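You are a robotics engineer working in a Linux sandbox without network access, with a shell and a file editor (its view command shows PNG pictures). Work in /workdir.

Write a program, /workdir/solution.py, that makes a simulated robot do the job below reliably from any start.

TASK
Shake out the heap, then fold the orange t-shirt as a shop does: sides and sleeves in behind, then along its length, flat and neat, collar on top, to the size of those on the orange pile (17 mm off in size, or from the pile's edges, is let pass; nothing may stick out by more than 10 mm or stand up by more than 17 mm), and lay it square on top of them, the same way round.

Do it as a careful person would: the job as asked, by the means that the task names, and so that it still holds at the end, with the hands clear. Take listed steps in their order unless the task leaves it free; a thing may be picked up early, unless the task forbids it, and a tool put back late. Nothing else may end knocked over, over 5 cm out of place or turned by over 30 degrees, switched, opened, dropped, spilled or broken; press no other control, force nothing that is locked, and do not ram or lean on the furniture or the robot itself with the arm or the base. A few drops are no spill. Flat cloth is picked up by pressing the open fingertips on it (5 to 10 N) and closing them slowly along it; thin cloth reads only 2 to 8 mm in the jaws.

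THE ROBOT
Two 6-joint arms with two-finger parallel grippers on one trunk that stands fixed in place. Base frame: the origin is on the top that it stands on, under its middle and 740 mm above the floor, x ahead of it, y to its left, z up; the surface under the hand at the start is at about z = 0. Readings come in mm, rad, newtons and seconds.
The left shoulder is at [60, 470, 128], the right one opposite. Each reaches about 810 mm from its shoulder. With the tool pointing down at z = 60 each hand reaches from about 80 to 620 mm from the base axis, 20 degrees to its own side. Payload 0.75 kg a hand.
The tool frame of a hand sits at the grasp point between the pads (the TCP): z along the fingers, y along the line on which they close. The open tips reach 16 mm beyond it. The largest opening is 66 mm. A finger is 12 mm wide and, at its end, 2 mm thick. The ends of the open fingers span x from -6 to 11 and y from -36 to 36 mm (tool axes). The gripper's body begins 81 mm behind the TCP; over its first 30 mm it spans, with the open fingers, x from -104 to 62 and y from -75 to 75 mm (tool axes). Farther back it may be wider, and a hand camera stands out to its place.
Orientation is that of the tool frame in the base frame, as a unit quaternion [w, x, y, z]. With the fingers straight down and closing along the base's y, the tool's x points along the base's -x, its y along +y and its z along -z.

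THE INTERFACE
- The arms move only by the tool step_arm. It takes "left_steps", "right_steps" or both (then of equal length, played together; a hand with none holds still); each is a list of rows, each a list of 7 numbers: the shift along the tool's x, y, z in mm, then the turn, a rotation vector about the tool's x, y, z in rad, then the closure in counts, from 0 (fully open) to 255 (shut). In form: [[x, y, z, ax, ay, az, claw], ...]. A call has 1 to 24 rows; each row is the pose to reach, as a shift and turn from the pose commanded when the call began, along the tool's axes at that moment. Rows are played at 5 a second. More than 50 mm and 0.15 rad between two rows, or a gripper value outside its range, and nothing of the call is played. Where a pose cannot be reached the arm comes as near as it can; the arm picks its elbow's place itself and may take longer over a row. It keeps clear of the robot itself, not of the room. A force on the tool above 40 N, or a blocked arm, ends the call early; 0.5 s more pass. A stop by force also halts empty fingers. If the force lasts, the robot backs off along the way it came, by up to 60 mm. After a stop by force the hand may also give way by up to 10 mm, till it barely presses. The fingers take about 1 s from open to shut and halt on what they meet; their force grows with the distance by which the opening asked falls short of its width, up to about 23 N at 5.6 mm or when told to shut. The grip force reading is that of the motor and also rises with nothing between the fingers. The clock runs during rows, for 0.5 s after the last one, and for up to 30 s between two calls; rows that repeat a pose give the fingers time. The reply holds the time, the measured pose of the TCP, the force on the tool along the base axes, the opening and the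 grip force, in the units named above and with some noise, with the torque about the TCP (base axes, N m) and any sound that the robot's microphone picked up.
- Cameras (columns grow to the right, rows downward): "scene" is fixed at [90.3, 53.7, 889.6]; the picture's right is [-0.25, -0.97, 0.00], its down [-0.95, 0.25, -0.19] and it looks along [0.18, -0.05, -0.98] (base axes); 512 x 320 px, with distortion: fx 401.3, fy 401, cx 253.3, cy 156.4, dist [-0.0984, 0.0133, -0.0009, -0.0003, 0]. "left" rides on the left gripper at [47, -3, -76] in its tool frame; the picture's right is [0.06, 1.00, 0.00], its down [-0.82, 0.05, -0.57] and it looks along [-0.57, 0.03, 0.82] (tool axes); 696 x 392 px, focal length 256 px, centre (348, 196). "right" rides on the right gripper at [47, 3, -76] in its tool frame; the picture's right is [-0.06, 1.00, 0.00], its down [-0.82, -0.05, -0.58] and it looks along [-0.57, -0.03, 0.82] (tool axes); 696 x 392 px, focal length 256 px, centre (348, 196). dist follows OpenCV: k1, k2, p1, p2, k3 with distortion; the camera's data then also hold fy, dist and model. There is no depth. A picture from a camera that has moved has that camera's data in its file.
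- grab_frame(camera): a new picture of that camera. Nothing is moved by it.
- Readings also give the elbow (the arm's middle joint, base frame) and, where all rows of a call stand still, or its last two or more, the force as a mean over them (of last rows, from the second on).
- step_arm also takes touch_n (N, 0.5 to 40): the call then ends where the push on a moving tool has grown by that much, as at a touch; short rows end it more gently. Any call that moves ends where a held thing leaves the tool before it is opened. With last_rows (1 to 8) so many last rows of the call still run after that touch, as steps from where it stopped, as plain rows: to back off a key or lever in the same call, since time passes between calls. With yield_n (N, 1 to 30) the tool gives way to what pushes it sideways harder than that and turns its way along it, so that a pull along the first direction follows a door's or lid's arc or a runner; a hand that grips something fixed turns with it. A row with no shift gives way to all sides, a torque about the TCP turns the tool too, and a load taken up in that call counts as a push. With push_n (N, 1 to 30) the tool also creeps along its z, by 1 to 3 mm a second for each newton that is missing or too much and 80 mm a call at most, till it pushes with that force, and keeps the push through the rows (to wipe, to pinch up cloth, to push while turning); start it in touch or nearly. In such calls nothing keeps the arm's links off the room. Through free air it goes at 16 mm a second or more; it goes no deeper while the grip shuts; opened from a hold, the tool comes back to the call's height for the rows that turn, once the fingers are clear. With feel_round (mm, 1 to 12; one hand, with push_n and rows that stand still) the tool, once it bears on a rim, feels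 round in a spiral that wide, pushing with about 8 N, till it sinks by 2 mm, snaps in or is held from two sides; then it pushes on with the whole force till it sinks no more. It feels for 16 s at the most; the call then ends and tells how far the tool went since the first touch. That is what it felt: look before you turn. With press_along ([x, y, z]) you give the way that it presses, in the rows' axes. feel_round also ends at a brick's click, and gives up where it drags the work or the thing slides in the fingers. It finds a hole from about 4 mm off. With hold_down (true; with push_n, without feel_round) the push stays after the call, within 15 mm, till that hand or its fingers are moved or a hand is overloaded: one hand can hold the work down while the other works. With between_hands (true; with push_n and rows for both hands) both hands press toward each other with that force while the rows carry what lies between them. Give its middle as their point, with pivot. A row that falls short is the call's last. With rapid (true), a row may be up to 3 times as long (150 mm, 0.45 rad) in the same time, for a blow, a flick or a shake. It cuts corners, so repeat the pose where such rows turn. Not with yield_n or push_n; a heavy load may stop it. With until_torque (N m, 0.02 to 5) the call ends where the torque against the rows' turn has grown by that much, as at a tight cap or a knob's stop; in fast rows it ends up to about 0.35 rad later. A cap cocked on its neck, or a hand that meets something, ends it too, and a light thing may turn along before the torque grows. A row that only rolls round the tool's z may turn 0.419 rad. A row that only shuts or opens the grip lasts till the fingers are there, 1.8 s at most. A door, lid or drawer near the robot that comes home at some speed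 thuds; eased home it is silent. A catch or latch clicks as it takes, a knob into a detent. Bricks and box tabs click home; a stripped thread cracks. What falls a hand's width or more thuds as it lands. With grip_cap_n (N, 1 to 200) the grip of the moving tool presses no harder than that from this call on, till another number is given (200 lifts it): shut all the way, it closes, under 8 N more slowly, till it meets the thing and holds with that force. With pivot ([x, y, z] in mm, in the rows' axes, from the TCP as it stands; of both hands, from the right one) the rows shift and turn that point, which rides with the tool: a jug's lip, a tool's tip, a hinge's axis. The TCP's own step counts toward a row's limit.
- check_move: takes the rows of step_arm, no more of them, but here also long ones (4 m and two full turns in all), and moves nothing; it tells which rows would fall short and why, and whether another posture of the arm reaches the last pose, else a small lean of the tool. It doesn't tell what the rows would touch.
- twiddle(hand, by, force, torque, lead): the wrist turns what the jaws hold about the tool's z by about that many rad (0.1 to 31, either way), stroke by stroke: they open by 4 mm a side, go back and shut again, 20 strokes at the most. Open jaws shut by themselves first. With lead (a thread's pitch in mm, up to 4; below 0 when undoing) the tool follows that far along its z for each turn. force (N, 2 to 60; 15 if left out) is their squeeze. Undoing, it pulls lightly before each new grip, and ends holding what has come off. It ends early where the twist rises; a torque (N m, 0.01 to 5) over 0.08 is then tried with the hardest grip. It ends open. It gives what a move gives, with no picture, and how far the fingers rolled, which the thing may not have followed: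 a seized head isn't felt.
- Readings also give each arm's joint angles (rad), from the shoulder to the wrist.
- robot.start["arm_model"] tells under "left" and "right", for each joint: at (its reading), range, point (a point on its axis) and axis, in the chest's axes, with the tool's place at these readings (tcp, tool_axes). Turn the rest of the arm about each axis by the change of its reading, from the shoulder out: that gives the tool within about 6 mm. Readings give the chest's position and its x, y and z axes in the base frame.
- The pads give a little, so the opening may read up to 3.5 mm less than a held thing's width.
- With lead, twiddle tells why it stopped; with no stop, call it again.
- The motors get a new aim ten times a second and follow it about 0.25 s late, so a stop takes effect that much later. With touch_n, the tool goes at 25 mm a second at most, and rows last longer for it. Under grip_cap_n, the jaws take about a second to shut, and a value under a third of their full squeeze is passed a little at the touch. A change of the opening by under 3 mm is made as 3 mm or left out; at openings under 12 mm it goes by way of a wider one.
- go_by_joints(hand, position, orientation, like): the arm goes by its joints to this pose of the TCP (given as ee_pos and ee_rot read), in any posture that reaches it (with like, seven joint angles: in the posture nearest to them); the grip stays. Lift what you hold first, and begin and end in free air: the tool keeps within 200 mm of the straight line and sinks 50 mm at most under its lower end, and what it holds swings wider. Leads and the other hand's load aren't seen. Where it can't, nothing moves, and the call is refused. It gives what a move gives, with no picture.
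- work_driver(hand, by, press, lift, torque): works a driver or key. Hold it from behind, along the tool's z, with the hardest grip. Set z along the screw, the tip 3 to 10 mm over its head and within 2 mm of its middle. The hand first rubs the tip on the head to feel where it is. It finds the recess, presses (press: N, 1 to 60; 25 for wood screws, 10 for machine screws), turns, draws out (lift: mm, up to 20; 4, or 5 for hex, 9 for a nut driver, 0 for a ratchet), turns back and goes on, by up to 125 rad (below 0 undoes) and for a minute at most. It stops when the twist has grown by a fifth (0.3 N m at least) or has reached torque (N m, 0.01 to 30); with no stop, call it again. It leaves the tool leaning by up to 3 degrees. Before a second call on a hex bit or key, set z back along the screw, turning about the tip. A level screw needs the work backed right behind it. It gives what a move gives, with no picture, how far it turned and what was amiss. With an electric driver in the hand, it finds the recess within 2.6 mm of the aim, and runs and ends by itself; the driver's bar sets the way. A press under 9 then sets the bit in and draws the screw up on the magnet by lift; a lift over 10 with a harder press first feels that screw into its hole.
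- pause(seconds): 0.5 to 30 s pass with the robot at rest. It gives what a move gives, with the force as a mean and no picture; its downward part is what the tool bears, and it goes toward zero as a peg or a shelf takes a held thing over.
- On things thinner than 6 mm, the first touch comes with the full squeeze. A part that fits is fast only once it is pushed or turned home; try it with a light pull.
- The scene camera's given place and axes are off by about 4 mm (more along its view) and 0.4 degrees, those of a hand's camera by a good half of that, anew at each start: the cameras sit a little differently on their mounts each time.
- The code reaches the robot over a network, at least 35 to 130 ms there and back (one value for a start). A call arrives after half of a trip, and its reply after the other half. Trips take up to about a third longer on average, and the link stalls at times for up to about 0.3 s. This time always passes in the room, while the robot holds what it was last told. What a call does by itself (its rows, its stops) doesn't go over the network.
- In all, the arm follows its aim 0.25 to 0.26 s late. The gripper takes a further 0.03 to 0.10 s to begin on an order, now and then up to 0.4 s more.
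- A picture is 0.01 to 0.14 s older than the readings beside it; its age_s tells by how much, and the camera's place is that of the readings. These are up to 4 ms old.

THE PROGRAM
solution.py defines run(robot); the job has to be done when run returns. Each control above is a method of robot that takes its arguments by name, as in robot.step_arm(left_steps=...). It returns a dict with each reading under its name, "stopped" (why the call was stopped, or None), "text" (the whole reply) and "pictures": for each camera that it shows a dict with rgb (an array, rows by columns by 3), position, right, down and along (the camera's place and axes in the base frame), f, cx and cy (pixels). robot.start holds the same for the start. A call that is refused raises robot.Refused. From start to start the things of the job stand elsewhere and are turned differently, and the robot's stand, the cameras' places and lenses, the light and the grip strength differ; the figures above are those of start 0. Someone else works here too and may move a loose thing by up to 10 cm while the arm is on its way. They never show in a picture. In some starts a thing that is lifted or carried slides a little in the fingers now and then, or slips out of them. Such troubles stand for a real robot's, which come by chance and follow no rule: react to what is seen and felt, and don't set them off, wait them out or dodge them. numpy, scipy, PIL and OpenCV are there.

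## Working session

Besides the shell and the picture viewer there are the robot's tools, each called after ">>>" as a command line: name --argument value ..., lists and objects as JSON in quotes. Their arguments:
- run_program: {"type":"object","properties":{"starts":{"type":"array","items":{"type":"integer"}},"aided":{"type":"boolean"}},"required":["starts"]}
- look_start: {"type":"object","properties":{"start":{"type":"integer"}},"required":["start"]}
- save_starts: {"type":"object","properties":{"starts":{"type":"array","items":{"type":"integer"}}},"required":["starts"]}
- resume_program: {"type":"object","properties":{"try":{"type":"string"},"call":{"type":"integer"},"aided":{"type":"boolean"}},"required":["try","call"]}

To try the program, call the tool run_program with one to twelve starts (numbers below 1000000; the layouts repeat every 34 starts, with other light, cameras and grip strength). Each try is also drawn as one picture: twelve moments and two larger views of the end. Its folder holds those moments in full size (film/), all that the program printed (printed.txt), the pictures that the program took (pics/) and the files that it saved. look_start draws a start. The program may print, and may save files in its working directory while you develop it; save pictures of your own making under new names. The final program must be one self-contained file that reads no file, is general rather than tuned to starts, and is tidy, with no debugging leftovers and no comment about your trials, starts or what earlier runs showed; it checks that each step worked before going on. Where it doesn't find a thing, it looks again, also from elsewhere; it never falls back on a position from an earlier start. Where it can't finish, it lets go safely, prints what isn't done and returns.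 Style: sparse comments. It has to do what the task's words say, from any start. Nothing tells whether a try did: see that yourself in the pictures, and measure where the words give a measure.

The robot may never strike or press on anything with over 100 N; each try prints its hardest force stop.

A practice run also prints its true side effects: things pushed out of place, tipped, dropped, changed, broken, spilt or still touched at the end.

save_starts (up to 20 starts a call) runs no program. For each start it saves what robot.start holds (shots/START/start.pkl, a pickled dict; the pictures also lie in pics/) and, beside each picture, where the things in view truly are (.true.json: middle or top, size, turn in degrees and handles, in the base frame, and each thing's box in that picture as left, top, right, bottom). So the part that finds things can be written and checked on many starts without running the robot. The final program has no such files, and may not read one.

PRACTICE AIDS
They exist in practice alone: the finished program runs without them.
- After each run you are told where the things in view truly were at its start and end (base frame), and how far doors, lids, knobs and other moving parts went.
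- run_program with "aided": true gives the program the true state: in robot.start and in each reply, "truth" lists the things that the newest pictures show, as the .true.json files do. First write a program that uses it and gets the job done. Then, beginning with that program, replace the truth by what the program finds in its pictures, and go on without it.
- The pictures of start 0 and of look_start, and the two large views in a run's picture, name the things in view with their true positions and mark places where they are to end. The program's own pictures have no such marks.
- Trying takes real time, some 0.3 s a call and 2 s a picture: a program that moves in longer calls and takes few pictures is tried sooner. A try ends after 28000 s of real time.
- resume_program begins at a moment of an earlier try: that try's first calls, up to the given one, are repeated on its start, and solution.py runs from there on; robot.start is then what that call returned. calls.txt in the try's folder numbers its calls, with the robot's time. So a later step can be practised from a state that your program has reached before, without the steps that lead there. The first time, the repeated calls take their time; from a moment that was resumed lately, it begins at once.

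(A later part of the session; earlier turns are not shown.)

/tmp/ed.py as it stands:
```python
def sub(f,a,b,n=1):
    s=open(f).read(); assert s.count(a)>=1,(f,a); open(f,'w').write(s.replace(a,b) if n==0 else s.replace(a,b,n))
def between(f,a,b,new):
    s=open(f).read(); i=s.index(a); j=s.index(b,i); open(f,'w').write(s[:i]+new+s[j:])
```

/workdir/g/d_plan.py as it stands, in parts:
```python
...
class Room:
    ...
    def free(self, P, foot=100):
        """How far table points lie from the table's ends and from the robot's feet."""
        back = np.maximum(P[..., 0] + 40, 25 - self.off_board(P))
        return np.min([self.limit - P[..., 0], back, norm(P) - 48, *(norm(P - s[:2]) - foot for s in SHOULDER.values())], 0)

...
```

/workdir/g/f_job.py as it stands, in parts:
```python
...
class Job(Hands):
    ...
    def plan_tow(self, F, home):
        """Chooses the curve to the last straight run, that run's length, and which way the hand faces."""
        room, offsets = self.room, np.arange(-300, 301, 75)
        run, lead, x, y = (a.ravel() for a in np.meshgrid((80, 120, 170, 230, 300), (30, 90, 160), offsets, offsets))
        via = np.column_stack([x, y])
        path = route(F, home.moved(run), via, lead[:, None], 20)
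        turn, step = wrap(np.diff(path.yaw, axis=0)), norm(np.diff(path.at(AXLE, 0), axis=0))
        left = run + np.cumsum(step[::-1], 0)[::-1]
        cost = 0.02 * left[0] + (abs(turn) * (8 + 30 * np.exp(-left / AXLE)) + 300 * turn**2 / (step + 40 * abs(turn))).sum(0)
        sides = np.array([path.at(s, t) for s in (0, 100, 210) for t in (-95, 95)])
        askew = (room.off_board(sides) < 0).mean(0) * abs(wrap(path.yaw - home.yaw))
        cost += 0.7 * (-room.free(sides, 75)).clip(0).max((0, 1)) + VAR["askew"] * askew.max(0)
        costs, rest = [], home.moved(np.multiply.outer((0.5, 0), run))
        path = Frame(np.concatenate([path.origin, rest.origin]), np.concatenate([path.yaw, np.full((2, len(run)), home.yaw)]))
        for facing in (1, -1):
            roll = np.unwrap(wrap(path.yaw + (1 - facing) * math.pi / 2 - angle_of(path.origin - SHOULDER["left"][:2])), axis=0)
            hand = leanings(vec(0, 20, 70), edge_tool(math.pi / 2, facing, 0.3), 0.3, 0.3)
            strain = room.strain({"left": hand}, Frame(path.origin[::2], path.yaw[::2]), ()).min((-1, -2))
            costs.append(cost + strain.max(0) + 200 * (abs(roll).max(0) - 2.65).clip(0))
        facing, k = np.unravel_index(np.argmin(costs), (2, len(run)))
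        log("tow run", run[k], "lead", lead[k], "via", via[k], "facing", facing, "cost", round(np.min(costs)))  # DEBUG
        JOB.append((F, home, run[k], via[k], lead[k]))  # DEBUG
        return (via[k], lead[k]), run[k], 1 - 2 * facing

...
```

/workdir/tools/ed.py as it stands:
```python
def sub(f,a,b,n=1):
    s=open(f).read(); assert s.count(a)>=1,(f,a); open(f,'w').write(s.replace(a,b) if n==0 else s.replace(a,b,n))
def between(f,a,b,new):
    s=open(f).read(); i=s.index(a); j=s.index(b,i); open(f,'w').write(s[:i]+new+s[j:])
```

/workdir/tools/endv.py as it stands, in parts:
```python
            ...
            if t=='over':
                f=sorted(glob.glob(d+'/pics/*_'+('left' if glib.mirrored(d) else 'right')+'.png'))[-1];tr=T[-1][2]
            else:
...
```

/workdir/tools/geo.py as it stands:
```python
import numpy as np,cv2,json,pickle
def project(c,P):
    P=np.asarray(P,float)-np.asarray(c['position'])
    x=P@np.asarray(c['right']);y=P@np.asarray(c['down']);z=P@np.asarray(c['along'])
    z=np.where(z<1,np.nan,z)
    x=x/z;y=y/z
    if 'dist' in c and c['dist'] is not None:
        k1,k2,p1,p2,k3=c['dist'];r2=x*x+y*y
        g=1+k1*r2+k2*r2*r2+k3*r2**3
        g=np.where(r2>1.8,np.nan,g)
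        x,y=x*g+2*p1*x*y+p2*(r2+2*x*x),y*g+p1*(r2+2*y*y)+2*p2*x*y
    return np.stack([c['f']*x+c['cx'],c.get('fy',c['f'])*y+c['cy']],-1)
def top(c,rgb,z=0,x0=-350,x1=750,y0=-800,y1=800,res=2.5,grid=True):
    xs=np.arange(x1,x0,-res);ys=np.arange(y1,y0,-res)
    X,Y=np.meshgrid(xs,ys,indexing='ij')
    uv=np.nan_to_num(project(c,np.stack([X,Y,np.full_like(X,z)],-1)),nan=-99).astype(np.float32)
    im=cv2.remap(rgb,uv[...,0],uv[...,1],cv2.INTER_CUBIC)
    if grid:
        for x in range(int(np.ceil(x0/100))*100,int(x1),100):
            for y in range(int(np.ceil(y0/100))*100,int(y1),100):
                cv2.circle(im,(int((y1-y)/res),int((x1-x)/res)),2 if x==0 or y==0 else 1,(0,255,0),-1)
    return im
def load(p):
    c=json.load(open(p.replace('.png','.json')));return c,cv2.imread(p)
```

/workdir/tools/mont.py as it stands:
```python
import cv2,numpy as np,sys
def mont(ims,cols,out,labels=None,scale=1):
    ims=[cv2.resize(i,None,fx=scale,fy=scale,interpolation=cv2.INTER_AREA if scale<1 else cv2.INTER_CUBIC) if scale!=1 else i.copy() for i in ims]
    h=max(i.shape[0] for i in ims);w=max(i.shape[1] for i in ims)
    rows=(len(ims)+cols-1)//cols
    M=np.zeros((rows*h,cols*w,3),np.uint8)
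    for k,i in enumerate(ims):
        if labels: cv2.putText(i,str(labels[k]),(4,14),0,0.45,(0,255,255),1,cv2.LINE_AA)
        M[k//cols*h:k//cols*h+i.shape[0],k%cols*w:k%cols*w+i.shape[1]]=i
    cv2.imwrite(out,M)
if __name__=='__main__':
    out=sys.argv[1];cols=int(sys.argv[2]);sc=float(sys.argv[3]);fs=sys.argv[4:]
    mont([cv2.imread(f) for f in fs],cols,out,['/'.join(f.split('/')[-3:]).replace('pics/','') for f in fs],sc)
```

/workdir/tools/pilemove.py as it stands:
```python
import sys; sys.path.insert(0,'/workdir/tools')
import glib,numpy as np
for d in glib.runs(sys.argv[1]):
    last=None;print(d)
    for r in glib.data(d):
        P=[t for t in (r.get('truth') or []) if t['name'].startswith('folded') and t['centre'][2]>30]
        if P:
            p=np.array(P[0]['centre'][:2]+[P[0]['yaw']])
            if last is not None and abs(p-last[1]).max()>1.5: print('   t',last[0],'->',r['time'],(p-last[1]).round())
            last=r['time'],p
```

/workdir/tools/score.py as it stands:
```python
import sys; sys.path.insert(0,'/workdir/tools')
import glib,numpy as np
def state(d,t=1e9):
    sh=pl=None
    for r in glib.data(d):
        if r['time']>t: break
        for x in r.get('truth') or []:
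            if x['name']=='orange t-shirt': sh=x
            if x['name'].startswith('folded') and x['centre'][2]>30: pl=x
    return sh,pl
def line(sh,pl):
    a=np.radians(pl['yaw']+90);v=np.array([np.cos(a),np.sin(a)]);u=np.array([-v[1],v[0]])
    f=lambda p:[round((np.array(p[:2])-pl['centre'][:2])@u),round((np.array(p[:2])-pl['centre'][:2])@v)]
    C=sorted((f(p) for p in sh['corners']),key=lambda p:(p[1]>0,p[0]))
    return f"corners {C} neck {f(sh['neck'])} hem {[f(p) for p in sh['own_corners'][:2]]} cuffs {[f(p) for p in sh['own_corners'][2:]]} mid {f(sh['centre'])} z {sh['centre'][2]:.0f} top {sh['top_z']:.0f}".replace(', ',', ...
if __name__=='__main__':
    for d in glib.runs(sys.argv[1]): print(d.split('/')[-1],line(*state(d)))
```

View /workdir/view/a.png

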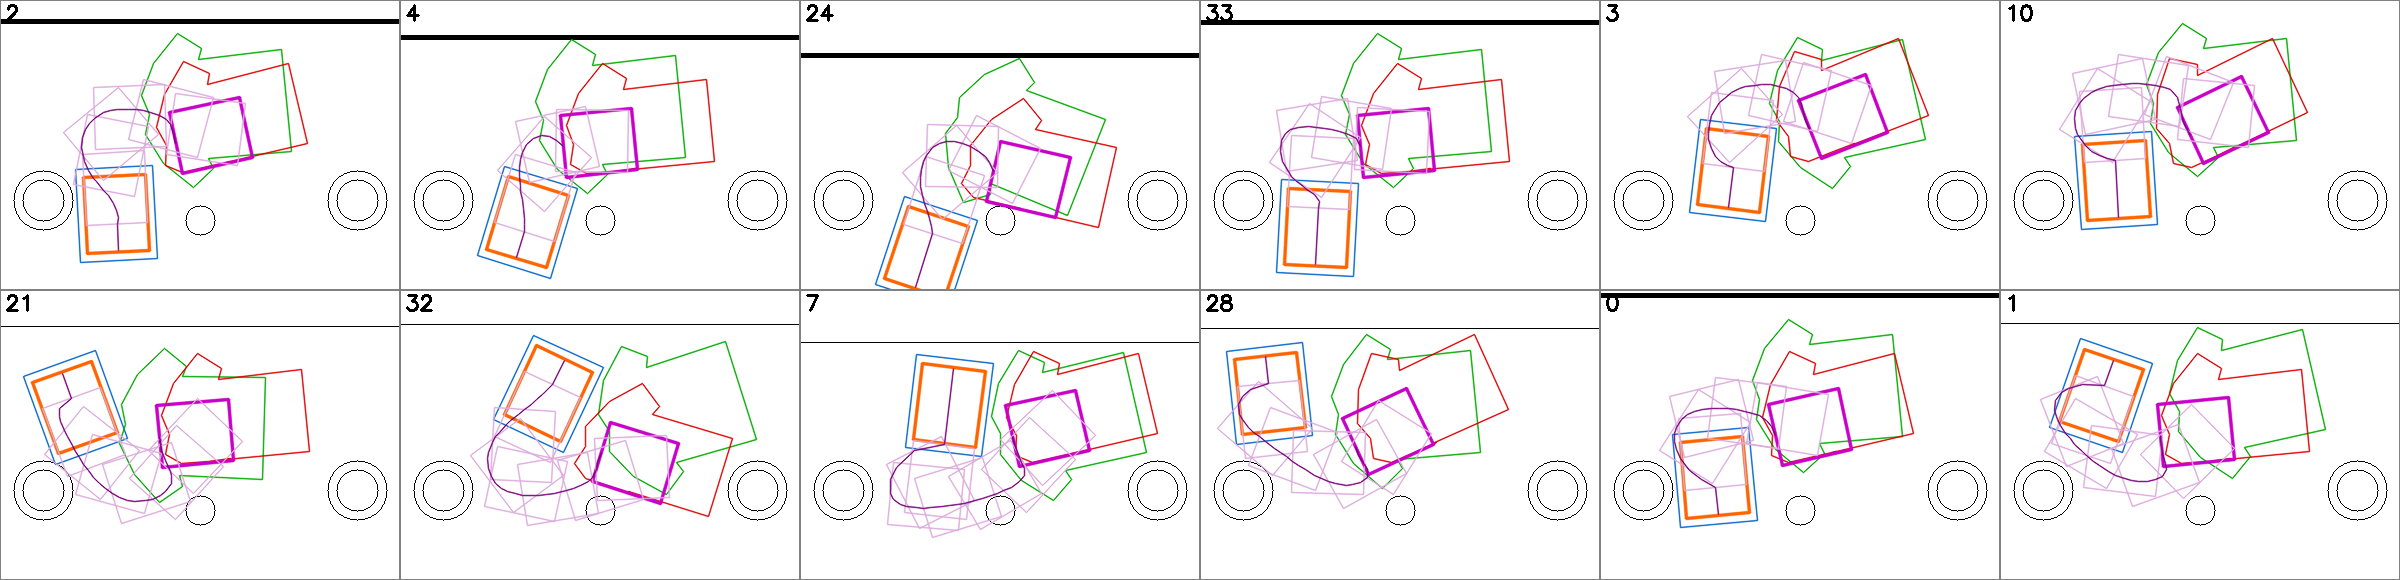

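>>> save_starts --starts '[170,172,173,174,180,195,171,177,191,198,202,182]'

```text
shots/170: start.pkl, pics/000_scene.true.json, pics/000_right.true.json, pics/000_left.true.json
shots/172: start.pkl, pics/000_scene.true.json, pics/000_right.true.json, pics/000_left.true.json
shots/173: start.pkl, pics/000_scene.true.json, pics/000_right.true.json, pics/000_left.true.json
shots/174: start.pkl, pics/000_scene.true.json, pics/000_right.true.json, pics/000_left.true.json
shots/180: start.pkl, pics/000_scene.true.json, pics/000_right.true.json, pics/000_left.true.json
shots/195: start.pkl, pics/000_scene.true.json, pics/000_right.true.json, pics/000_left.true.json
shots/171: start.pkl, pics/000_scene.true.json, pics/000_right.true.json, pics/000_left.true.json
shots/177: start.pkl, pics/000_scene.true.json, pics/000_right.true.json, pics/000_left.true.json
shots/191: start.pkl, pics/000_scene.true.json, pics/000_right.true.json, pics/000_left.true.json
shots/198: start.pkl, pics/000_scene.true.json, pics/000_right.true.json, pics/000_left.true.json
shots/202: start.pkl, pics/000_scene.true.json, pics/000_right.true.json, pics/000_left.true.json
shots/182: start.pkl, pics/000_scene.true.json, pics/000_right.true.json, pics/000_left.true.json
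```

```bash
cd /workdir && python3 - <<'E'
import sys; sys.path.insert(0,'tools')
from ed import *
sub('g/f_job.py','cost += 0.7 * (-room.free(sides, 75))','cost += 1.5 * (-room.free(sides, 75))')
E
python3 tools/variants.py "{170:dict(askew=40),172:dict(high=110,lay=0.7),173:dict(arc=1.5,roll=20,sleeve=(26,12)),174:dict(low=90,inset=15),180:dict(high=80,roll=32,inset=21,width=60),195:dict(lay=0.7,arc=1.5,sleeve=(26,12)),171:dict(),177:dict(high=110,askew=40,arc=1.5),191:dict(lay=0.7,roll=20),198:dict(low=90,sleeve=(26,12)),202:dict(high=80,askew=40,inset=21,width=60),182:dict(high=110,lay=0.7,roll=32)}"
OMP_NUM_THREADS=1 python3 tools/fake3.py 170 172 173 174 180 195 171 177 191 198 202 182 2>&1 | cut -c1-420 | sed -e 's/pile.*stack/stack/'; python3 tools/build.py
```

```text
170 t=222 cpu=10.5 lim 636 stack 231 183 [226.  72.] -2.92', 'tow run 80 lead 90 via [75 75] facing 0 cost 87', 'over [ -6. -16.  -6.  -7.]'] strains [6, 0, 0, 0, 0, 4, 0, 6, 0, 0, 6]
172 t=225 cpu=10.2 lim 586 stack 230 183 [231.  73.] -2.91', 'tow run 80 lead 90 via [225 225] facing 0 cost 76', 'over [ -6. -16.  -6.  -6.]'] strains [4, 0, 0, 0, 0, 3, 0, 4, 0, 0, 4]
173 t=220 cpu=10.5 lim 744 stack 232 183 [271. -21.] -2.76', 'tow run 80 lead 30 via [150 -75] facing 0 cost 105', 'over [ -6. -14.  -6.  -7.]'] strains [5, 4, 0, 0, 0, 6, 0, 6, 0, 0, 6]
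174 t=222 cpu=9.7 lim 546 stack 230 184 [223. 106.] -3.04', 'tow run 80 lead 160 via [75  0] facing 0 cost 57', 'over [ -6. -15.  -6.  -7.]'] strains [4, 0, 0, 10, 0, 15, 1, 4, 0, 0, 4]
180 t=226 cpu=10.1 lim 750 stack 232 182 [258.  27.] -2.7', 'tow run 170 lead 90 via [ 75 -75] facing 0 cost 117', 'over [ -7. -15.  -7.  -7.]'] strains [6, 6, 0, 0, 0, 2, 0, 6, 0, 0, 6]
195 t=231 cpu=10.8 lim 548 stack 232 185 [161. 133.] -2.9', 'tow run 80 lead 160 via [150  75] facing 0 cost 64', 'over [ -8. -16.  -7.  -7.]'] strains [2, 0, 0, 0, 0, 1, 5, 2, 0, 0, 2]
171 t=213 cpu=9.5 lim 556 stack 230 184 [223. 124.] -3.04', 'tow run 80 lead 30 via [-225  -75] facing 1 cost 157', 'over [ -5. -14.  -6.  -6.]'] strains [5, 0, 0, 0, 0, 5, 0, 5, 0, 0, 5]
177 t=235 cpu=10.9 lim 496 stack 231 184 [221. -35.] -2.91', 'tow run 80 lead 160 via [0 0] facing 1 cost 91', 'over [ -6. -13.  -6.  -6.]'] strains [7, 14, 0, 0, 0, 10, 2, 7, 0, 0, 7]
191 t=213 cpu=9.6 lim 558 stack 231 183 [221. 126.] -3.04', 'tow run 80 lead 30 via [-225  -75] facing 1 cost 129', 'over [ -6. -14.  -6.  -5.]'] strains [5, 0, 0, 0, 0, 5, 0, 5, 0, 0, 5]
198 t=208 cpu=9.3 lim 546 stack 231 182 [194. 136.] -2.71', 'tow run 80 lead 30 via [-150 -225] facing 1 cost 132', 'over [ -5. -14.  -6.  -6.]'] strains [4, 0, 0, 0, 0, 1, 0, 4, 0, 0, 4]
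202 t=237 cpu=10.3 lim 560 stack 232 183 [244. -41.] -2.91', 'tow run 120 lead 160 via [-225  150] facing 1 cost 87', 'over [ -5. -13.  -6.  -5.]'] strains [7, 28, 0, 0, 0, 10, 1, 7, 5, 0, 7]
182 t=221 cpu=10.4 lim 546 stack 232 184 [238.  18.] -2.97', 'tow run 120 lead 160 via [-75   0] facing 1 cost 121', 'over [ -6. -14.  -6.  -5.]'] strains [6, 0, 0, 0, 0, 5, 0, 6, 0, 0, 6]
```

>>> run_program --starts '[170,172,173,174,180,195,171,177,191,198,202,182]' --aided true

```text
start 170: the program ran to its end; ended at 203 s after 108 calls; force stops 0; side effects: shirt is still touched; picture: runs/022_start170/film.png
truly, at the start (base frame, mm): orange t-shirt middle [296.0, 54.0, 32.0], its own corners (two of the hem, then the upper outer ends) [[225.0, 17.0, 1.0], [288.0, 54.0, 1.0], [382.0, -17.0, 1.0], [214.0, 101.0, 1.0]], the middle of its top edge [382.0, 68.0, 5.0], 21% lying open; folded orange t-shirt middle [99.0, -257.0, 39.0], turned -95.0 degrees; folded orange t-shirt middle [109.0, -259.0, 18.0], turned -98.0 degrees; shirt board middle [96.0, -252.0, 4.0], turned -97.0 degrees
truly, at the end (base frame, mm): orange t-shirt middle [102.0, -293.0, 65.0], its own corners (two of the hem, then the upper outer ends) [[167.0, -261.0, 54.0], [148.0, -366.0, 54.0], [125.0, -273.0, 78.0], [169.0, -313.0, 71.0]], the middle of its top edge [213.0, -325.0, 42.0], 25% lying open; folded orange t-shirt middle [95.0, -255.0, 39.0], turned -96.0 degrees; folded orange t-shirt middle [109.0, -259.0, 18.0], turned -98.0 degrees; shirt board middle [96.0, -252.0, 4.0], turned -97.0 degrees

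start 172: the program ran to its end; ended at 213 s after 110 calls; force stops 0; side effects: none; picture: runs/022_start172/film.png
truly, at the start (base frame, mm): orange t-shirt middle [260.0, 128.0, 32.0], its own corners (two of the hem, then the upper outer ends) [[181.0, 114.0, 1.0], [252.0, 131.0, 1.0], [322.0, 36.0, 1.0], [195.0, 198.0, 1.0]], the middle of its top edge [346.0, 117.0, 5.0], 21% lying open; folded orange t-shirt middle [15.0, -248.0, 39.0], turned -92.0 degrees; folded orange t-shirt middle [25.0, -247.0, 18.0], turned -94.0 degrees; shirt board middle [12.0, -243.0, 4.0], turned -93.0 degrees
truly, at the end (base frame, mm): orange t-shirt middle [35.0, -254.0, 70.0], its own corners (two of the hem, then the upper outer ends) [[97.0, -248.0, 59.0], [86.0, -289.0, 61.0], [57.0, -279.0, 74.0], [103.0, -223.0, 58.0]], the middle of its top edge [159.0, -252.0, 51.0], 22% lying open

start 173: the program ran to its end; ended at 204 s after 112 calls; force stops 0; side effects: none; picture: runs/022_start173/film.png
truly, at the start (base frame, mm): orange t-shirt middle [390.0, 28.0, 32.0], its own corners (two of the hem, then the upper outer ends) [[313.0, 4.0, 1.0], [382.0, 29.0, 1.0], [462.0, -57.0, 1.0], [317.0, 89.0, 1.0]], the middle of its top edge [477.0, 26.0, 5.0], 21% lying open; folded orange t-shirt middle [150.0, -202.0, 39.0], turned -83.0 degrees; folded orange t-shirt middle [162.0, -193.0, 18.0], turned -85.0 degrees; shirt board middle [147.0, -198.0, 4.0], turned -84.0 degrees
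truly, at the end (base frame, mm): orange t-shirt middle [160.0, -223.0, 68.0], its own corners (two of the hem, then the upper outer ends) [[207.0, -161.0, 78.0], [237.0, -258.0, 52.0], [226.0, -212.0, 62.0], [205.0, -198.0, 63.0]], the middle of its top edge [256.0, -179.0, 66.0], 22% lying open; folded orange t-shirt middle [127.0, -203.0, 39.0], turned -84.0 degrees; folded orange t-shirt middle [161.0, -193.0, 18.0], turned -86.0 degrees

start 174: the program ran to its end; ended at 213 s after 109 calls; force stops 0; side effects: none; picture: runs/022_start174/film.png
truly, at the start (base frame, mm): orange t-shirt middle [225.0, 64.0, 32.0], its own corners (two of the hem, then the upper outer ends) [[149.0, 87.0, 1.0], [220.0, 69.0, 1.0], [237.0, -47.0, 1.0], [200.0, 155.0, 1.0]], the middle of its top edge [296.0, 13.0, 5.0], 21% lying open; folded orange t-shirt middle [-7.0, -217.0, 39.0], turned -73.0 degrees; folded orange t-shirt middle [2.0, -206.0, 18.0], turned -75.0 degrees; shirt board middle [-11.0, -213.0, 4.0], turned -74.0 degrees
truly, at the end (base frame, mm): orange t-shirt middle [0.0, -230.0, 68.0], its own corners (two of the hem, then the upper outer ends) [[45.0, -189.0, 62.0], [58.0, -257.0, 60.0], [26.0, -238.0, 69.0], [49.0, -165.0, 62.0]], the middle of its top edge [107.0, -202.0, 30.0], 25% lying open

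start 180: the program ran to its end; ended at 213 s after 109 calls; force stops 0; side effects: none; picture: runs/022_start180/film.png
truly, at the start (base frame, mm): orange t-shirt middle [407.0, 89.0, 32.0], its own corners (two of the hem, then the upper outer ends) [[328.0, 75.0, 1.0], [400.0, 91.0, 1.0], [468.0, -4.0, 1.0], [343.0, 159.0, 1.0]], the middle of its top edge [493.0, 76.0, 5.0], 20% lying open; folded orange t-shirt middle [120.0, -252.0, 39.0], turned -94.0 degrees; folded orange t-shirt middle [130.0, -253.0, 18.0], turned -96.0 degrees; shirt board middle [118.0, -247.0, 4.0], turned -95.0 degrees
truly, at the end (base frame, mm): orange t-shirt middle [124.0, -282.0, 65.0], its own corners (two of the hem, then the upper outer ends) [[161.0, -258.0, 60.0], [154.0, -301.0, 60.0], [191.0, -338.0, 55.0], [175.0, -306.0, 71.0]], the middle of its top edge [238.0, -333.0, 36.0], 26% lying open; folded orange t-shirt middle [108.0, -243.0, 39.0], turned -97.0 degrees; folded orange t-shirt middle [130.0, -252.0, 18.0], turned -97.0 degrees; shirt board middle [118.0, -247.0, 4.0], turned -95.0 degrees

start 195: the program ran to its end; ended at 211 s after 111 calls; force stops 0; side effects: none; picture: runs/022_start195/film.png
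truly, at the start (base frame, mm): orange t-shirt middle [206.0, 87.0, 32.0], its own corners (two of the hem, then the upper outer ends) [[129.0, 67.0, 1.0], [199.0, 88.0, 1.0], [274.0, -1.0, 1.0], [137.0, 152.0, 1.0]], the middle of its top edge [293.0, 81.0, 5.0], 21% lying open
truly, at the end (base frame, mm): orange t-shirt middle [-73.0, -242.0, 64.0], its own corners (two of the hem, then the upper outer ends) [[24.0, -178.0, 53.0], [-5.0, -266.0, 59.0], [-110.0, -326.0, 30.0], [-26.0, -198.0, 60.0]], the middle of its top edge [32.0, -263.0, 46.0], 25% lying open

start 171: the program ran to its end; ended at 115 s after 59 calls; force stops 0; side effects: none; picture: runs/022_start171/film.png
truly, at the start (base frame, mm): orange t-shirt middle [114.0, 34.0, 32.0], its own corners (two of the hem, then the upper outer ends) [[191.0, 16.0, 1.0], [119.0, 29.0, 1.0], [94.0, 143.0, 1.0], [145.0, -56.0, 1.0]], the middle of its top edge [39.0, 80.0, 5.0], 21% lying open; folded orange t-shirt middle [345.0, 298.0, 39.0], turned 71.0 degrees; folded orange t-shirt middle [335.0, 295.0, 18.0], turned 69.0 degrees; shirt board middle [346.0, 292.0, 4.0], turned 70.0 degrees
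truly, at the end (base frame, mm): orange t-shirt middle [266.0, -103.0, 11.0], its own corners (two of the hem, then the upper outer ends) [[196.0, -313.0, 4.0], [406.0, -279.0, 2.0], [427.0, -39.0, 1.0], [269.0, 16.0, 34.0]], the middle of its top edge [227.0, -33.0, 8.0], 55% lying open; folded orange t-shirt middle [345.0, 298.0, 39.0], turned 71.0 degrees; folded orange t-shirt middle [335.0, 295.0, 18.0], turned 69.0 degrees; shirt board middle [346.0, 292.0, 4.0], turned 70.0 degrees
Trouble: the shirt does not lie spread out.
Not done: the shirt does not lie neatly folded on the pile.

start 177: the program ran to its end; ended at 116 s after 58 calls; force stops 0; side effects: none; picture: runs/022_start177/film.png
truly, at the start (base frame, mm): orange t-shirt middle [65.0, -168.0, 32.0], its own corners (two of the hem, then the upper outer ends) [[143.0, -151.0, 1.0], [72.0, -170.0, 1.0], [0.0, -77.0, 1.0], [131.0, -235.0, 1.0]], the middle of its top edge [-22.0, -158.0, 5.0], 21% lying open; folded orange t-shirt middle [315.0, 154.0, 39.0], turned 83.0 degrees; folded orange t-shirt middle [305.0, 157.0, 18.0], turned 81.0 degrees; shirt board middle [317.0, 149.0, 4.0], turned 82.0 degrees
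truly, at the end (base frame, mm): orange t-shirt middle [257.0, -249.0, 11.0], its own corners (two of the hem, then the upper outer ends) [[252.0, -453.0, 6.0], [409.0, -430.0, 4.0], [382.0, -90.0, 11.0], [285.0, -151.0, 17.0]], the middle of its top edge [215.0, -209.0, 2.0], 52% lying open; folded orange t-shirt middle [315.0, 154.0, 39.0], turned 83.0 degrees; folded orange t-shirt middle [305.0, 157.0, 18.0], turned 81.0 degrees
Trouble: an arm did not get where it should.
Not done: the shirt does not lie neatly folded on the pile.

start 191: the program ran to its end; ended at 110 s after 59 calls; force stops 0; side effects: none; picture: runs/022_start191/film.png
truly, at the start (base frame, mm): orange t-shirt middle [126.0, 94.0, 32.0], its own corners (two of the hem, then the upper outer ends) [[205.0, 107.0, 1.0], [133.0, 92.0, 1.0], [66.0, 188.0, 1.0], [190.0, 24.0, 1.0]], the middle of its top edge [40.0, 108.0, 5.0], 21% lying open; folded orange t-shirt middle [309.0, 376.0, 39.0], turned 110.0 degrees; folded orange t-shirt middle [301.0, 367.0, 18.0], turned 108.0 degrees; shirt board middle [314.0, 373.0, 4.0], turned 109.0 degrees
truly, at the end (base frame, mm): orange t-shirt middle [258.0, -110.0, 12.0], its own corners (two of the hem, then the upper outer ends) [[199.0, -312.0, 4.0], [400.0, -282.0, 2.0], [436.0, -16.0, 1.0], [236.0, -21.0, 33.0]], the middle of its top edge [227.0, -69.0, 1.0], 54% lying open; folded orange t-shirt middle [309.0, 376.0, 39.0], turned 110.0 degrees; folded orange t-shirt middle [301.0, 367.0, 18.0], turned 108.0 degrees; shirt board middle [314.0, 373.0, 4.0], turned 109.0 degrees
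Trouble: the shirt's end is not to be seen.
Not done: the shirt does not lie neatly folded on the pile.

start 198: the program ran to its end; ended at 116 s after 58 calls; force stops 0; side effects: none; picture: runs/022_start198/film.png
truly, at the start (base frame, mm): orange t-shirt middle [91.0, 105.0, 32.0], its own corners (two of the hem, then the upper outer ends) [[170.0, 105.0, 1.0], [97.0, 101.0, 1.0], [46.0, 207.0, 1.0], [142.0, 25.0, 1.0]], the middle of its top edge [8.0, 132.0, 5.0], 21% lying open; folded orange t-shirt middle [351.0, 392.0, 39.0], turned 96.0 degrees; folded orange t-shirt middle [339.0, 384.0, 18.0], turned 93.0 degrees; shirt board middle [354.0, 388.0, 4.0], turned 95.0 degrees
truly, at the end (base frame, mm): orange t-shirt middle [293.0, -105.0, 13.0], its own corners (two of the hem, then the upper outer ends) [[331.0, -296.0, 10.0], [487.0, -217.0, 2.0], [385.0, 35.0, 1.0], [247.0, -27.0, 29.0]], the middle of its top edge [269.0, -102.0, 2.0], 49% lying open; folded orange t-shirt middle [351.0, 392.0, 39.0], turned 96.0 degrees; folded orange t-shirt middle [339.0, 384.0, 18.0], turned 93.0 degrees; shirt board middle [354.0, 388.0, 4.0], turned 95.0 degrees
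Trouble: the shirt's end is not to be seen.
Not done: the shirt does not lie neatly folded on the pile.

start 202: the program ran to its end; ended at 177 s after 101 calls; force stops 0; side effects: none; picture: runs/022_start202/film.png
truly, at the start (base frame, mm): orange t-shirt middle [81.0, -203.0, 32.0], its own corners (two of the hem, then the upper outer ends) [[161.0, -197.0, 1.0], [88.0, -206.0, 1.0], [29.0, -105.0, 1.0], [139.0, -279.0, 1.0]], the middle of its top edge [-4.0, -183.0, 5.0], 21% lying open; folded orange t-shirt middle [352.0, 156.0, 39.0], turned 65.0 degrees; folded orange t-shirt middle [343.0, 152.0, 18.0], turned 63.0 degrees; shirt board middle [352.0, 151.0, 4.0], turned 64.0 degrees
truly, at the end (base frame, mm): orange t-shirt middle [339.0, -234.0, 6.0], its own corners (two of the hem, then the upper outer ends) [[478.0, -447.0, 2.0], [282.0, -446.0, 7.0], [253.0, -108.0, 8.0], [494.0, -155.0, 5.0]], the middle of its top edge [326.0, -58.0, 2.0], 77% lying open; folded orange t-shirt middle [352.0, 156.0, 39.0], turned 65.0 degrees
Trouble: the fingers did not get the cloth.
Not done: the shirt does not lie neatly folded on the pile.

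start 182: the program ran to its end; ended at 265 s after 144 calls; force stops 0; side effects: none; picture: runs/022_start182/film.png
truly, at the start (base frame, mm): orange t-shirt middle [171.0, -88.0, 32.0], its own corners (two of the hem, then the upper outer ends) [[251.0, -87.0, 1.0], [177.0, -92.0, 1.0], [126.0, 13.0, 1.0], [223.0, -168.0, 1.0]], the middle of its top edge [87.0, -62.0, 5.0], 21% lying open; folded orange t-shirt middle [321.0, 253.0, 39.0], turned 95.0 degrees; folded orange t-shirt middle [309.0, 246.0, 18.0], turned 93.0 degrees; shirt board middle [325.0, 249.0, 4.0], turned 94.0 degrees
truly, at the end (base frame, mm): orange t-shirt middle [305.0, 272.0, 65.0], its own corners (two of the hem, then the upper outer ends) [[264.0, 326.0, 51.0], [287.0, 304.0, 51.0], [197.0, 189.0, 19.0], [274.0, 277.0, 51.0]], the middle of its top edge [190.0, 324.0, 59.0], 27% lying open; folded orange t-shirt middle [322.0, 254.0, 39.0], turned 95.0 degrees; folded orange t-shirt middle [310.0, 246.0, 18.0], turned 93.0 degrees; shirt board middle [325.0, 249.0, 4.0], turned 94.0 degrees
```

```bash
cd /workdir; mkdir -p src/g_batch3 && cp g/* src/g_batch3/; python3 tools/score.py 022; python3 tools/pilemove.py 022 | head -30; cat tools/grid.py tools/glib.py tools/after.py; python3 tools/grid.py 022 'dropped,flat#0,flat#-1,strip,stack' -60 620 -520 260 2.0 10
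```

```text
import sys; sys.path.insert(0,'/workdir/tools')
from geo import *; from mont import mont; import glib
# grid.py '016_*' 'tag,tag#1,tag#-1' x0 x1 y0 y1 res cols [z]: tagged scene pictures, in the mirrored world
want=sys.argv[2].split(','); a=[float(v) for v in sys.argv[3:]];ims=[];lab=[]
for d in glib.runs(sys.argv[1]):
    T=glib.tags(d)
    for t in want:
        t,_,n=t.partition('#');ks=[x for x in T if x[0]==t]
        if ks and len(ks)>int(n or 0):
            _,f,tr=ks[int(n or 0)];c=glib.cam(f,glib.mirrored(d))
            ims.append(top(c,c['rgb'][...,::-1].copy(),a[6] if len(a)>6 else 0,*a[:5])); lab.append(d.split('start')[-1]+' '+t+' '+tr.split('top ')[-1])
mont(ims,int(a[5]),'/workdir/view/a.png',lab)
import sys,glob,json,numpy as np,cv2,types
sys.path.insert(0,'/workdir/tools')
from mont import mont
def build():
    S=types.ModuleType('S'); exec(compile(''.join(open(f).read() for f in sorted(glob.glob('/workdir/g/[a-y]_*.py'))),'all','exec'),S.__dict__); S.log=lambda *a:None; return S
def cam(p,mirror=False):
    c=json.load(open(p.replace('.png','.json')))
    for k in ('position','right','down','along'): c[k]=np.array(c[k],float)*([1,-1,1] if mirror else 1)
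    c['rgb']=cv2.imread(p)[...,::-1].copy(); return c
SHOTS=sorted(int(d.split('/')[-1]) for d in glob.glob('/workdir/shots/*'))
def truth(n): return json.load(open(f'/workdir/shots/{n}/pics/000_scene.true.json'))['things']
def tagged(d):
    L=open(d+'/log.txt').read().split('\n');tags=['start']+[l[3:].strip() for l in L if l.startswith('==')]
    return dict(zip(tags,sorted(glob.glob(d+'/pics/*_scene.png'))))
def tags(d):
    """[(tag, scene picture path, last truth line)] of a run in the new log format"""
    L=open(d+'/log.txt').read().split('\n');fs=sorted(glob.glob(d+'/pics/*_scene.png'));out=[];tr=''
    for i,l in enumerate(L):
        if l.startswith('    truth'): tr=l
        if l.startswith('=='):
            t,n=l[3:].rsplit(' ',1);out.append((t,fs[int(n)],tr))
    return out
def runs(pat): return sorted([d for g in pat.split(',') for d in glob.glob('/workdir/runs/'+g)],key=lambda d:(d.split('/')[-1][:3],int(d.split('start')[-1])))
def mirrored(d): return 'mirrored True' in open(d+'/log.txt').read()
def data(d): return [json.loads(l) for l in open(d+'/data.jsonl')]
import sys; sys.path.insert(0,'/workdir/tools')
from mont import mont; import glib,cv2,glob
# after.py pat tag k0,k1,.. cols scale: the k-th pictures after a tagged scene picture
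ims=[];lab=[]
for d in glib.runs(sys.argv[1]):
    fs=sorted(glob.glob(d+'/pics/*.png'));x=[x for x in glib.tags(d) if x[0]==sys.argv[2]]
    if not x: continue
    i=fs.index(x[-1][1])
    for k in map(int,sys.argv[3].split(',')):
        if i+k<len(fs): ims.append(cv2.resize(cv2.imread(fs[i+k]),(696,392)));lab.append(d.split('start')[-1]+' '+fs[i+k].split('/')[-1])
mont(ims,int(sys.argv[4]),'/workdir/view/a.png',lab,float(sys.argv[5]))Traceback (most recent call last):
  File "/workdir/tools/grid.py", line 12, in <module>
    mont(ims,int(a[5]),'/workdir/view/a.png',lab)
    ~~~~^^^^^^^^^^^^^^^^^^^^^^^^^^^^^^^^^^^^^^^^^
  File "/workdir/tools/mont.py", line 4, in mont
    h=max(i.shape[0] for i in ims);w=max(i.shape[1] for i in ims)
ValueError: max() iterable argument is empty
```

View /workdir/view/a.png

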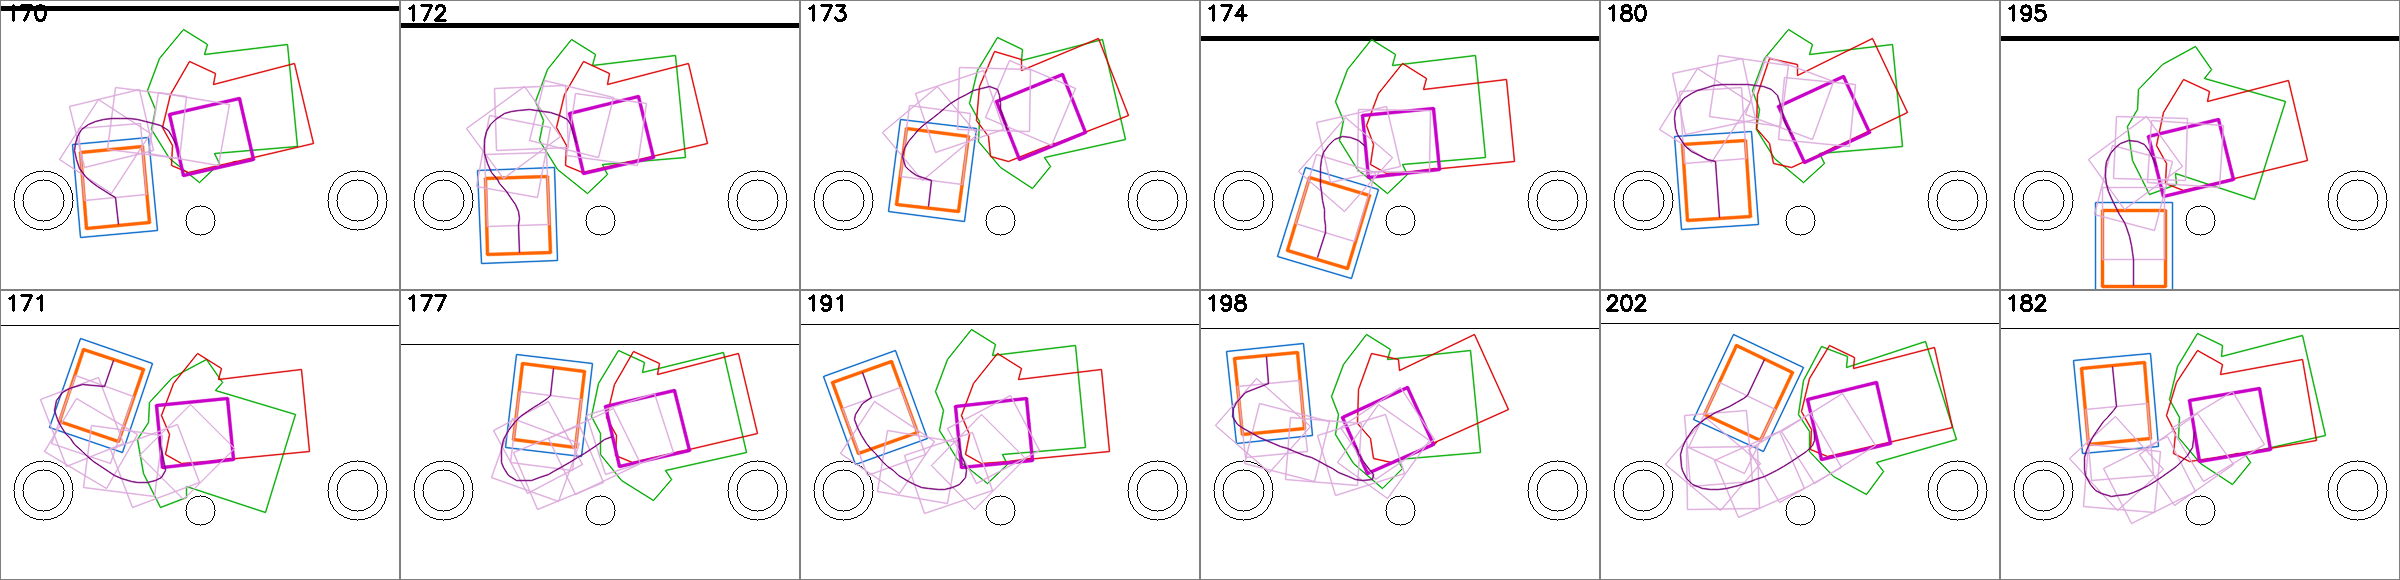

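```bash
cd /workdir && python3 tools/score.py '022_*'; python3 tools/grid.py '022_*' 'dropped,flat#0,flat#-1,strip,stack' -60 620 -520 260 2.2 5 && cp view/a.png view/b.png; python3 - <<'E'
import cv2
im=cv2.imread('/workdir/view/b.png');print(im.shape)
E
python3 tools/grid.py '022_start170,022_start172,022_start173,022_start174,022_start180,022_start195' 'dropped,flat#0,flat#-1,strip,stack' -20 620 -460 260 1.7 5
```

```text
022_start170 corners [[-103,-103],[3,-101],[-116,109],[54,130]] neck [-57,125] hem [[2,72],[-105,64]] cuffs [[-15,32],[-50,80]] mid [-37,11] z 65 top 95
022_start171 corners [[266,-178],[513,-262],[649,-36],[334,90]] neck [351,4] hem [[626,-58],[526,-246]] cuffs [[292,-187],[291,-20]] mid [405,-56] z 11 top 49
022_start172 corners [[-75,-70],[19,-92],[-62,144],[98,127]] neck [0,151] hem [[2,89],[-39,79]] cuffs [[-30,50],[27,94]] mid [-6,27] z 70 top 104
022_start173 corners [[-118,-49],[-6,-89],[-82,139],[81,119]] neck [10,131] hem [[33,84],[-66,104]] cuffs [[-19,98],[-3,78]] mid [-23,31] z 68 top 102
022_start174 corners [[-88,-92],[25,-88],[-92,117],[64,135]] neck [-12,128] hem [[15,71],[-54,67]] cuffs [[-28,41],[38,80]] mid [-14,17] z 68 top 103
022_start177 corners [[228,-107],[568,-164],[336,130],[642,26]] neck [372,55] hem [[610,-11],[568,-164]] cuffs [[234,-96],[306,-7]] mid [407,8] z 11 top 46
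022_start180 corners [[-97,-80],[41,-70],[-116,143],[44,125]] neck [-73,140] hem [[-8,54],[-52,53]] cuffs [[-84,94],[-54,74]] mid [-37,21] z 65 top 97
022_start182 corners [[-92,-99],[17,-98],[-116,131],[102,116]] neck [-81,125] hem [[-77,52],[-53,31]] cuffs [[54,130],[-27,46]] mid [-19,15] z 65 top 101
022_start191 corners [[301,285],[401,7],[608,378],[651,119]] neck [390,229] hem [[609,339],[649,140]] cuffs [[412,15],[348,204]] mid [439,214] z 12 top 54
022_start195 corners [[-85,-100],[12,-79],[-116,118],[68,125]] neck [-54,122] hem [[31,119],[-56,85]] cuffs [[-110,-23],[13,68]] mid [-28,19] z 64 top 92
022_start198 corners [[351,-13],[607,-87],[425,245],[710,130]] neck [483,133] hem [[682,92],[620,-72]] cuffs [[359,4],[406,147]] mid [488,110] z 13 top 56
022_start202 corners [[179,-208],[486,-390],[604,-163],[305,54]] neck [205,-67] hem [[493,-369],[575,-191]] cuffs [[281,-22],[222,-260]] mid [359,-153] z 6 top 29
(3100, 1775, 3)
```

View /workdir/view/a.png

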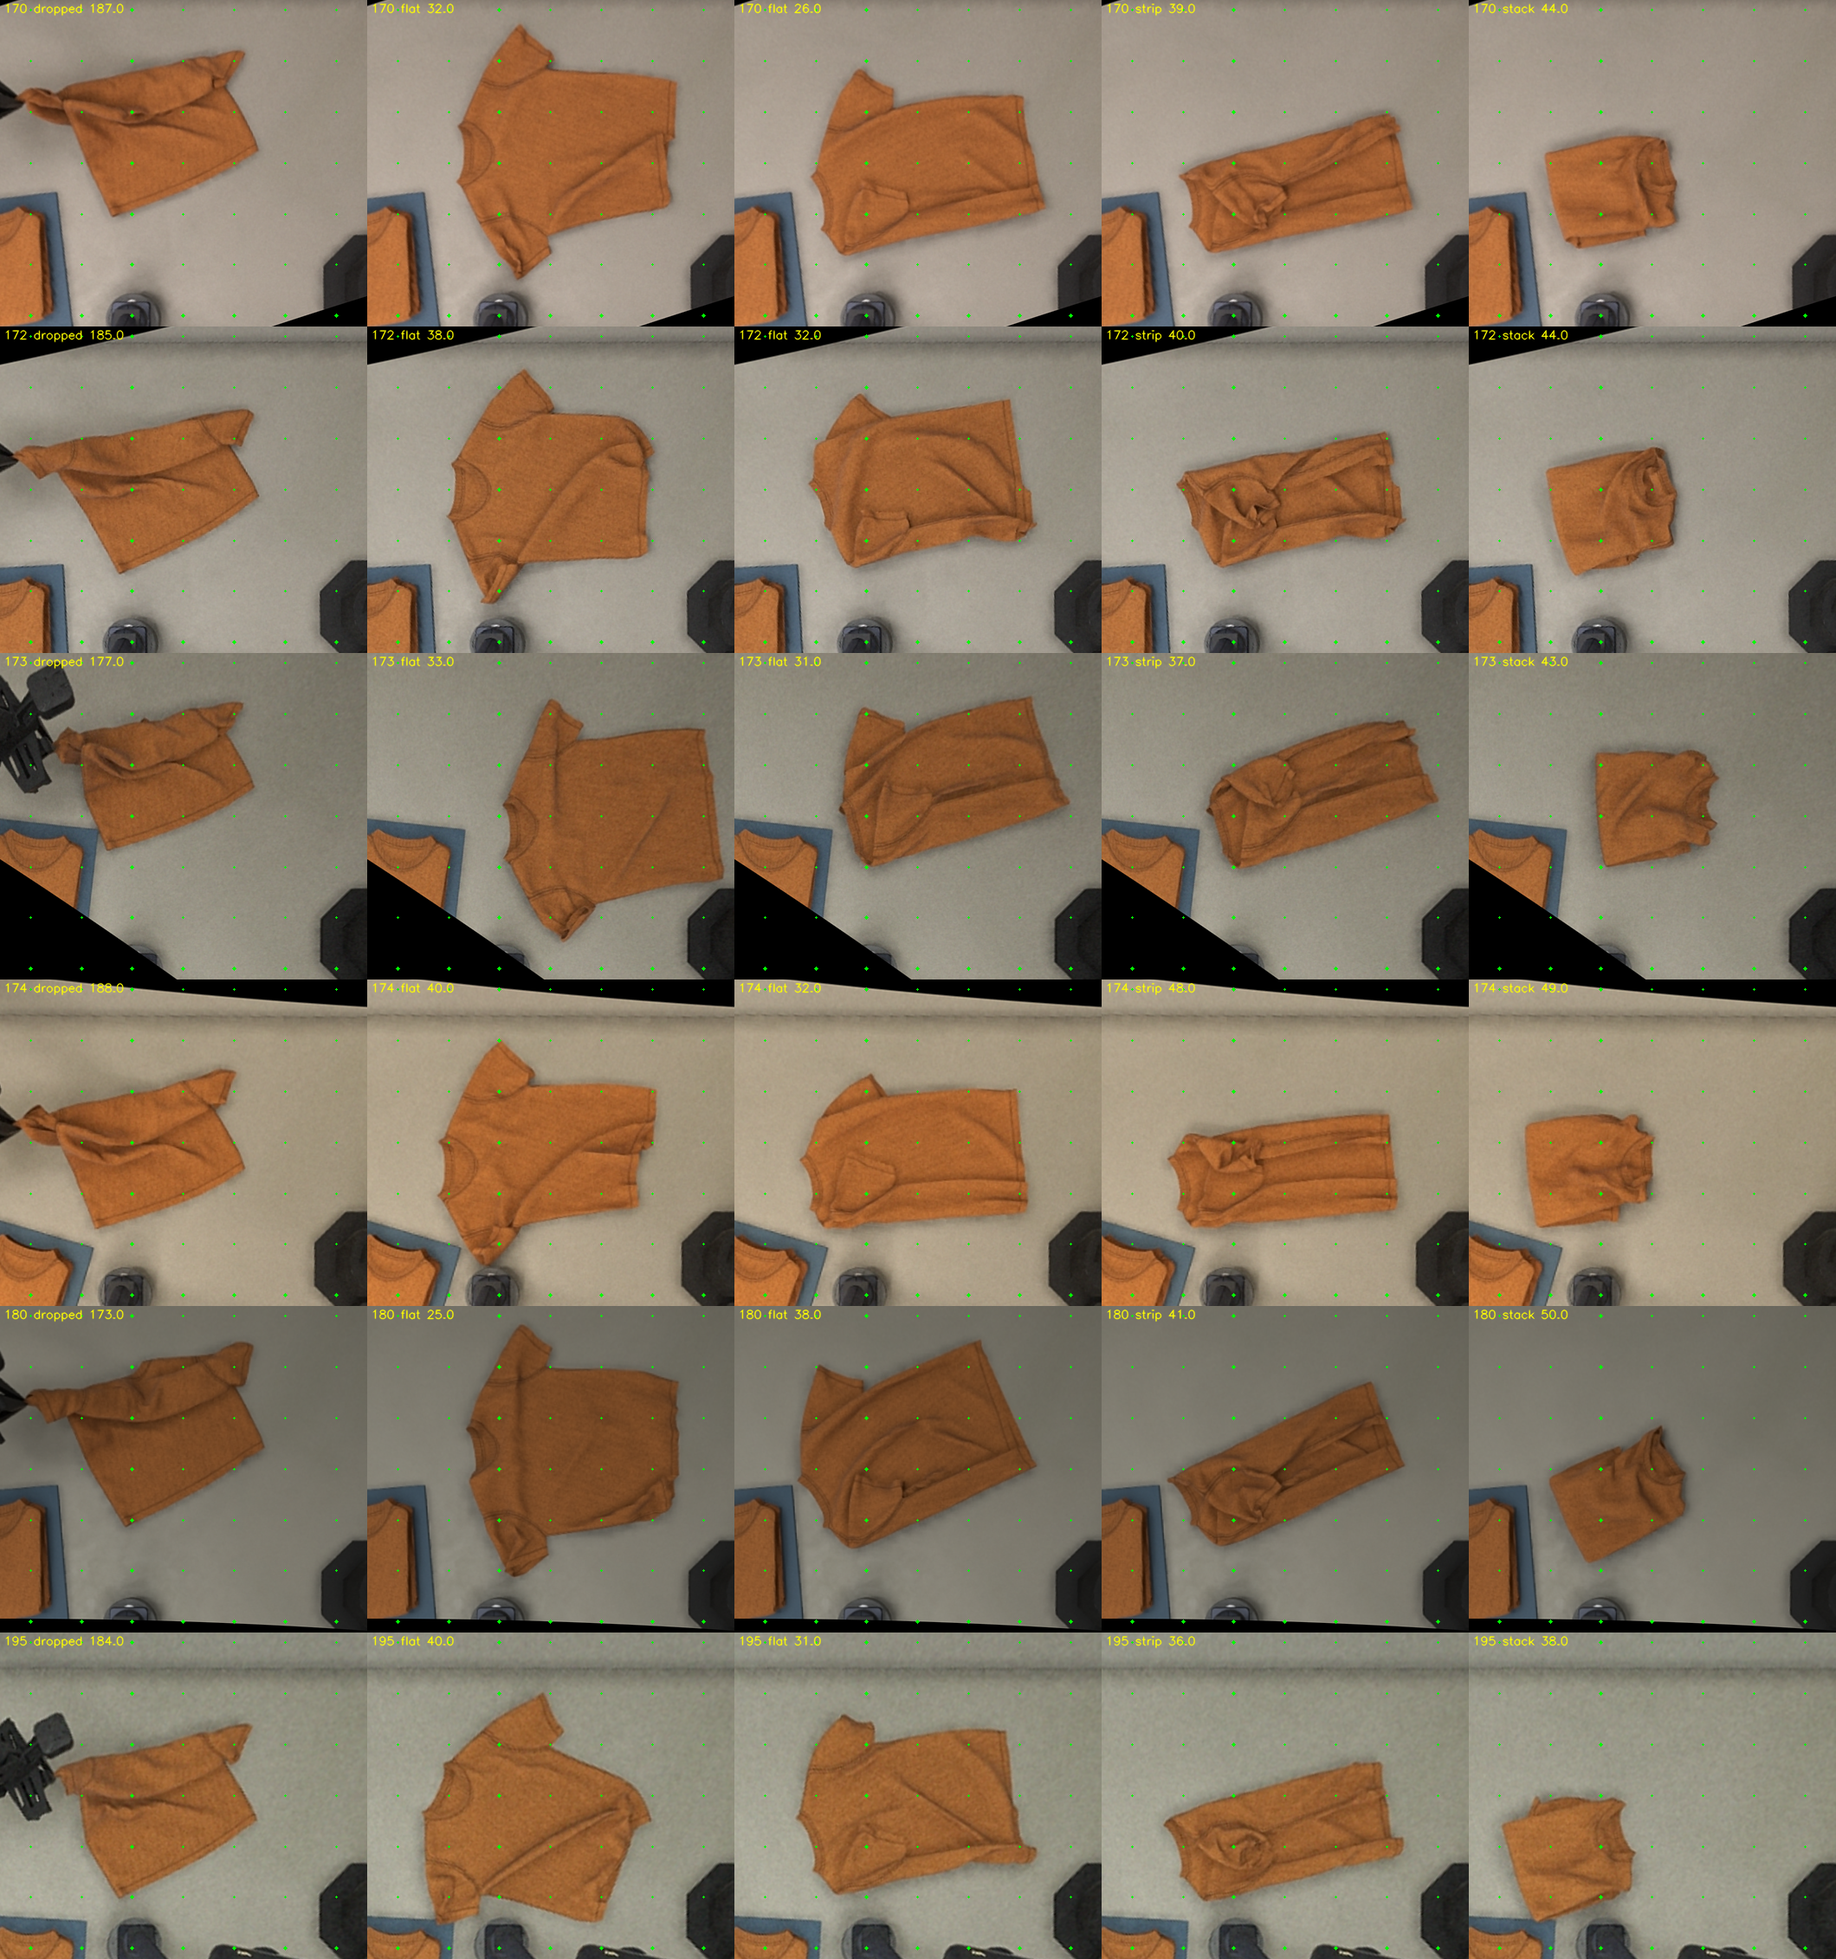

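```bash
cd /workdir && python3 tools/grid.py '022_start171,022_start177,022_start182,022_start191,022_start198,022_start202' 'heap,dropped,flat#0,flat#1,flat#2,flat#3,strip,stack' -20 620 -500 260 2.2 7; cp view/a.png view/b.png; sed -i "s/('left' if glib.mirrored(d) else 'right')/('right' if glib.mirrored(d) else 'left')/" tools/endv.py; python3 tools/endv.py '022_*' 'towing,landed,laid,over' 8
```

```text
(no output)
```

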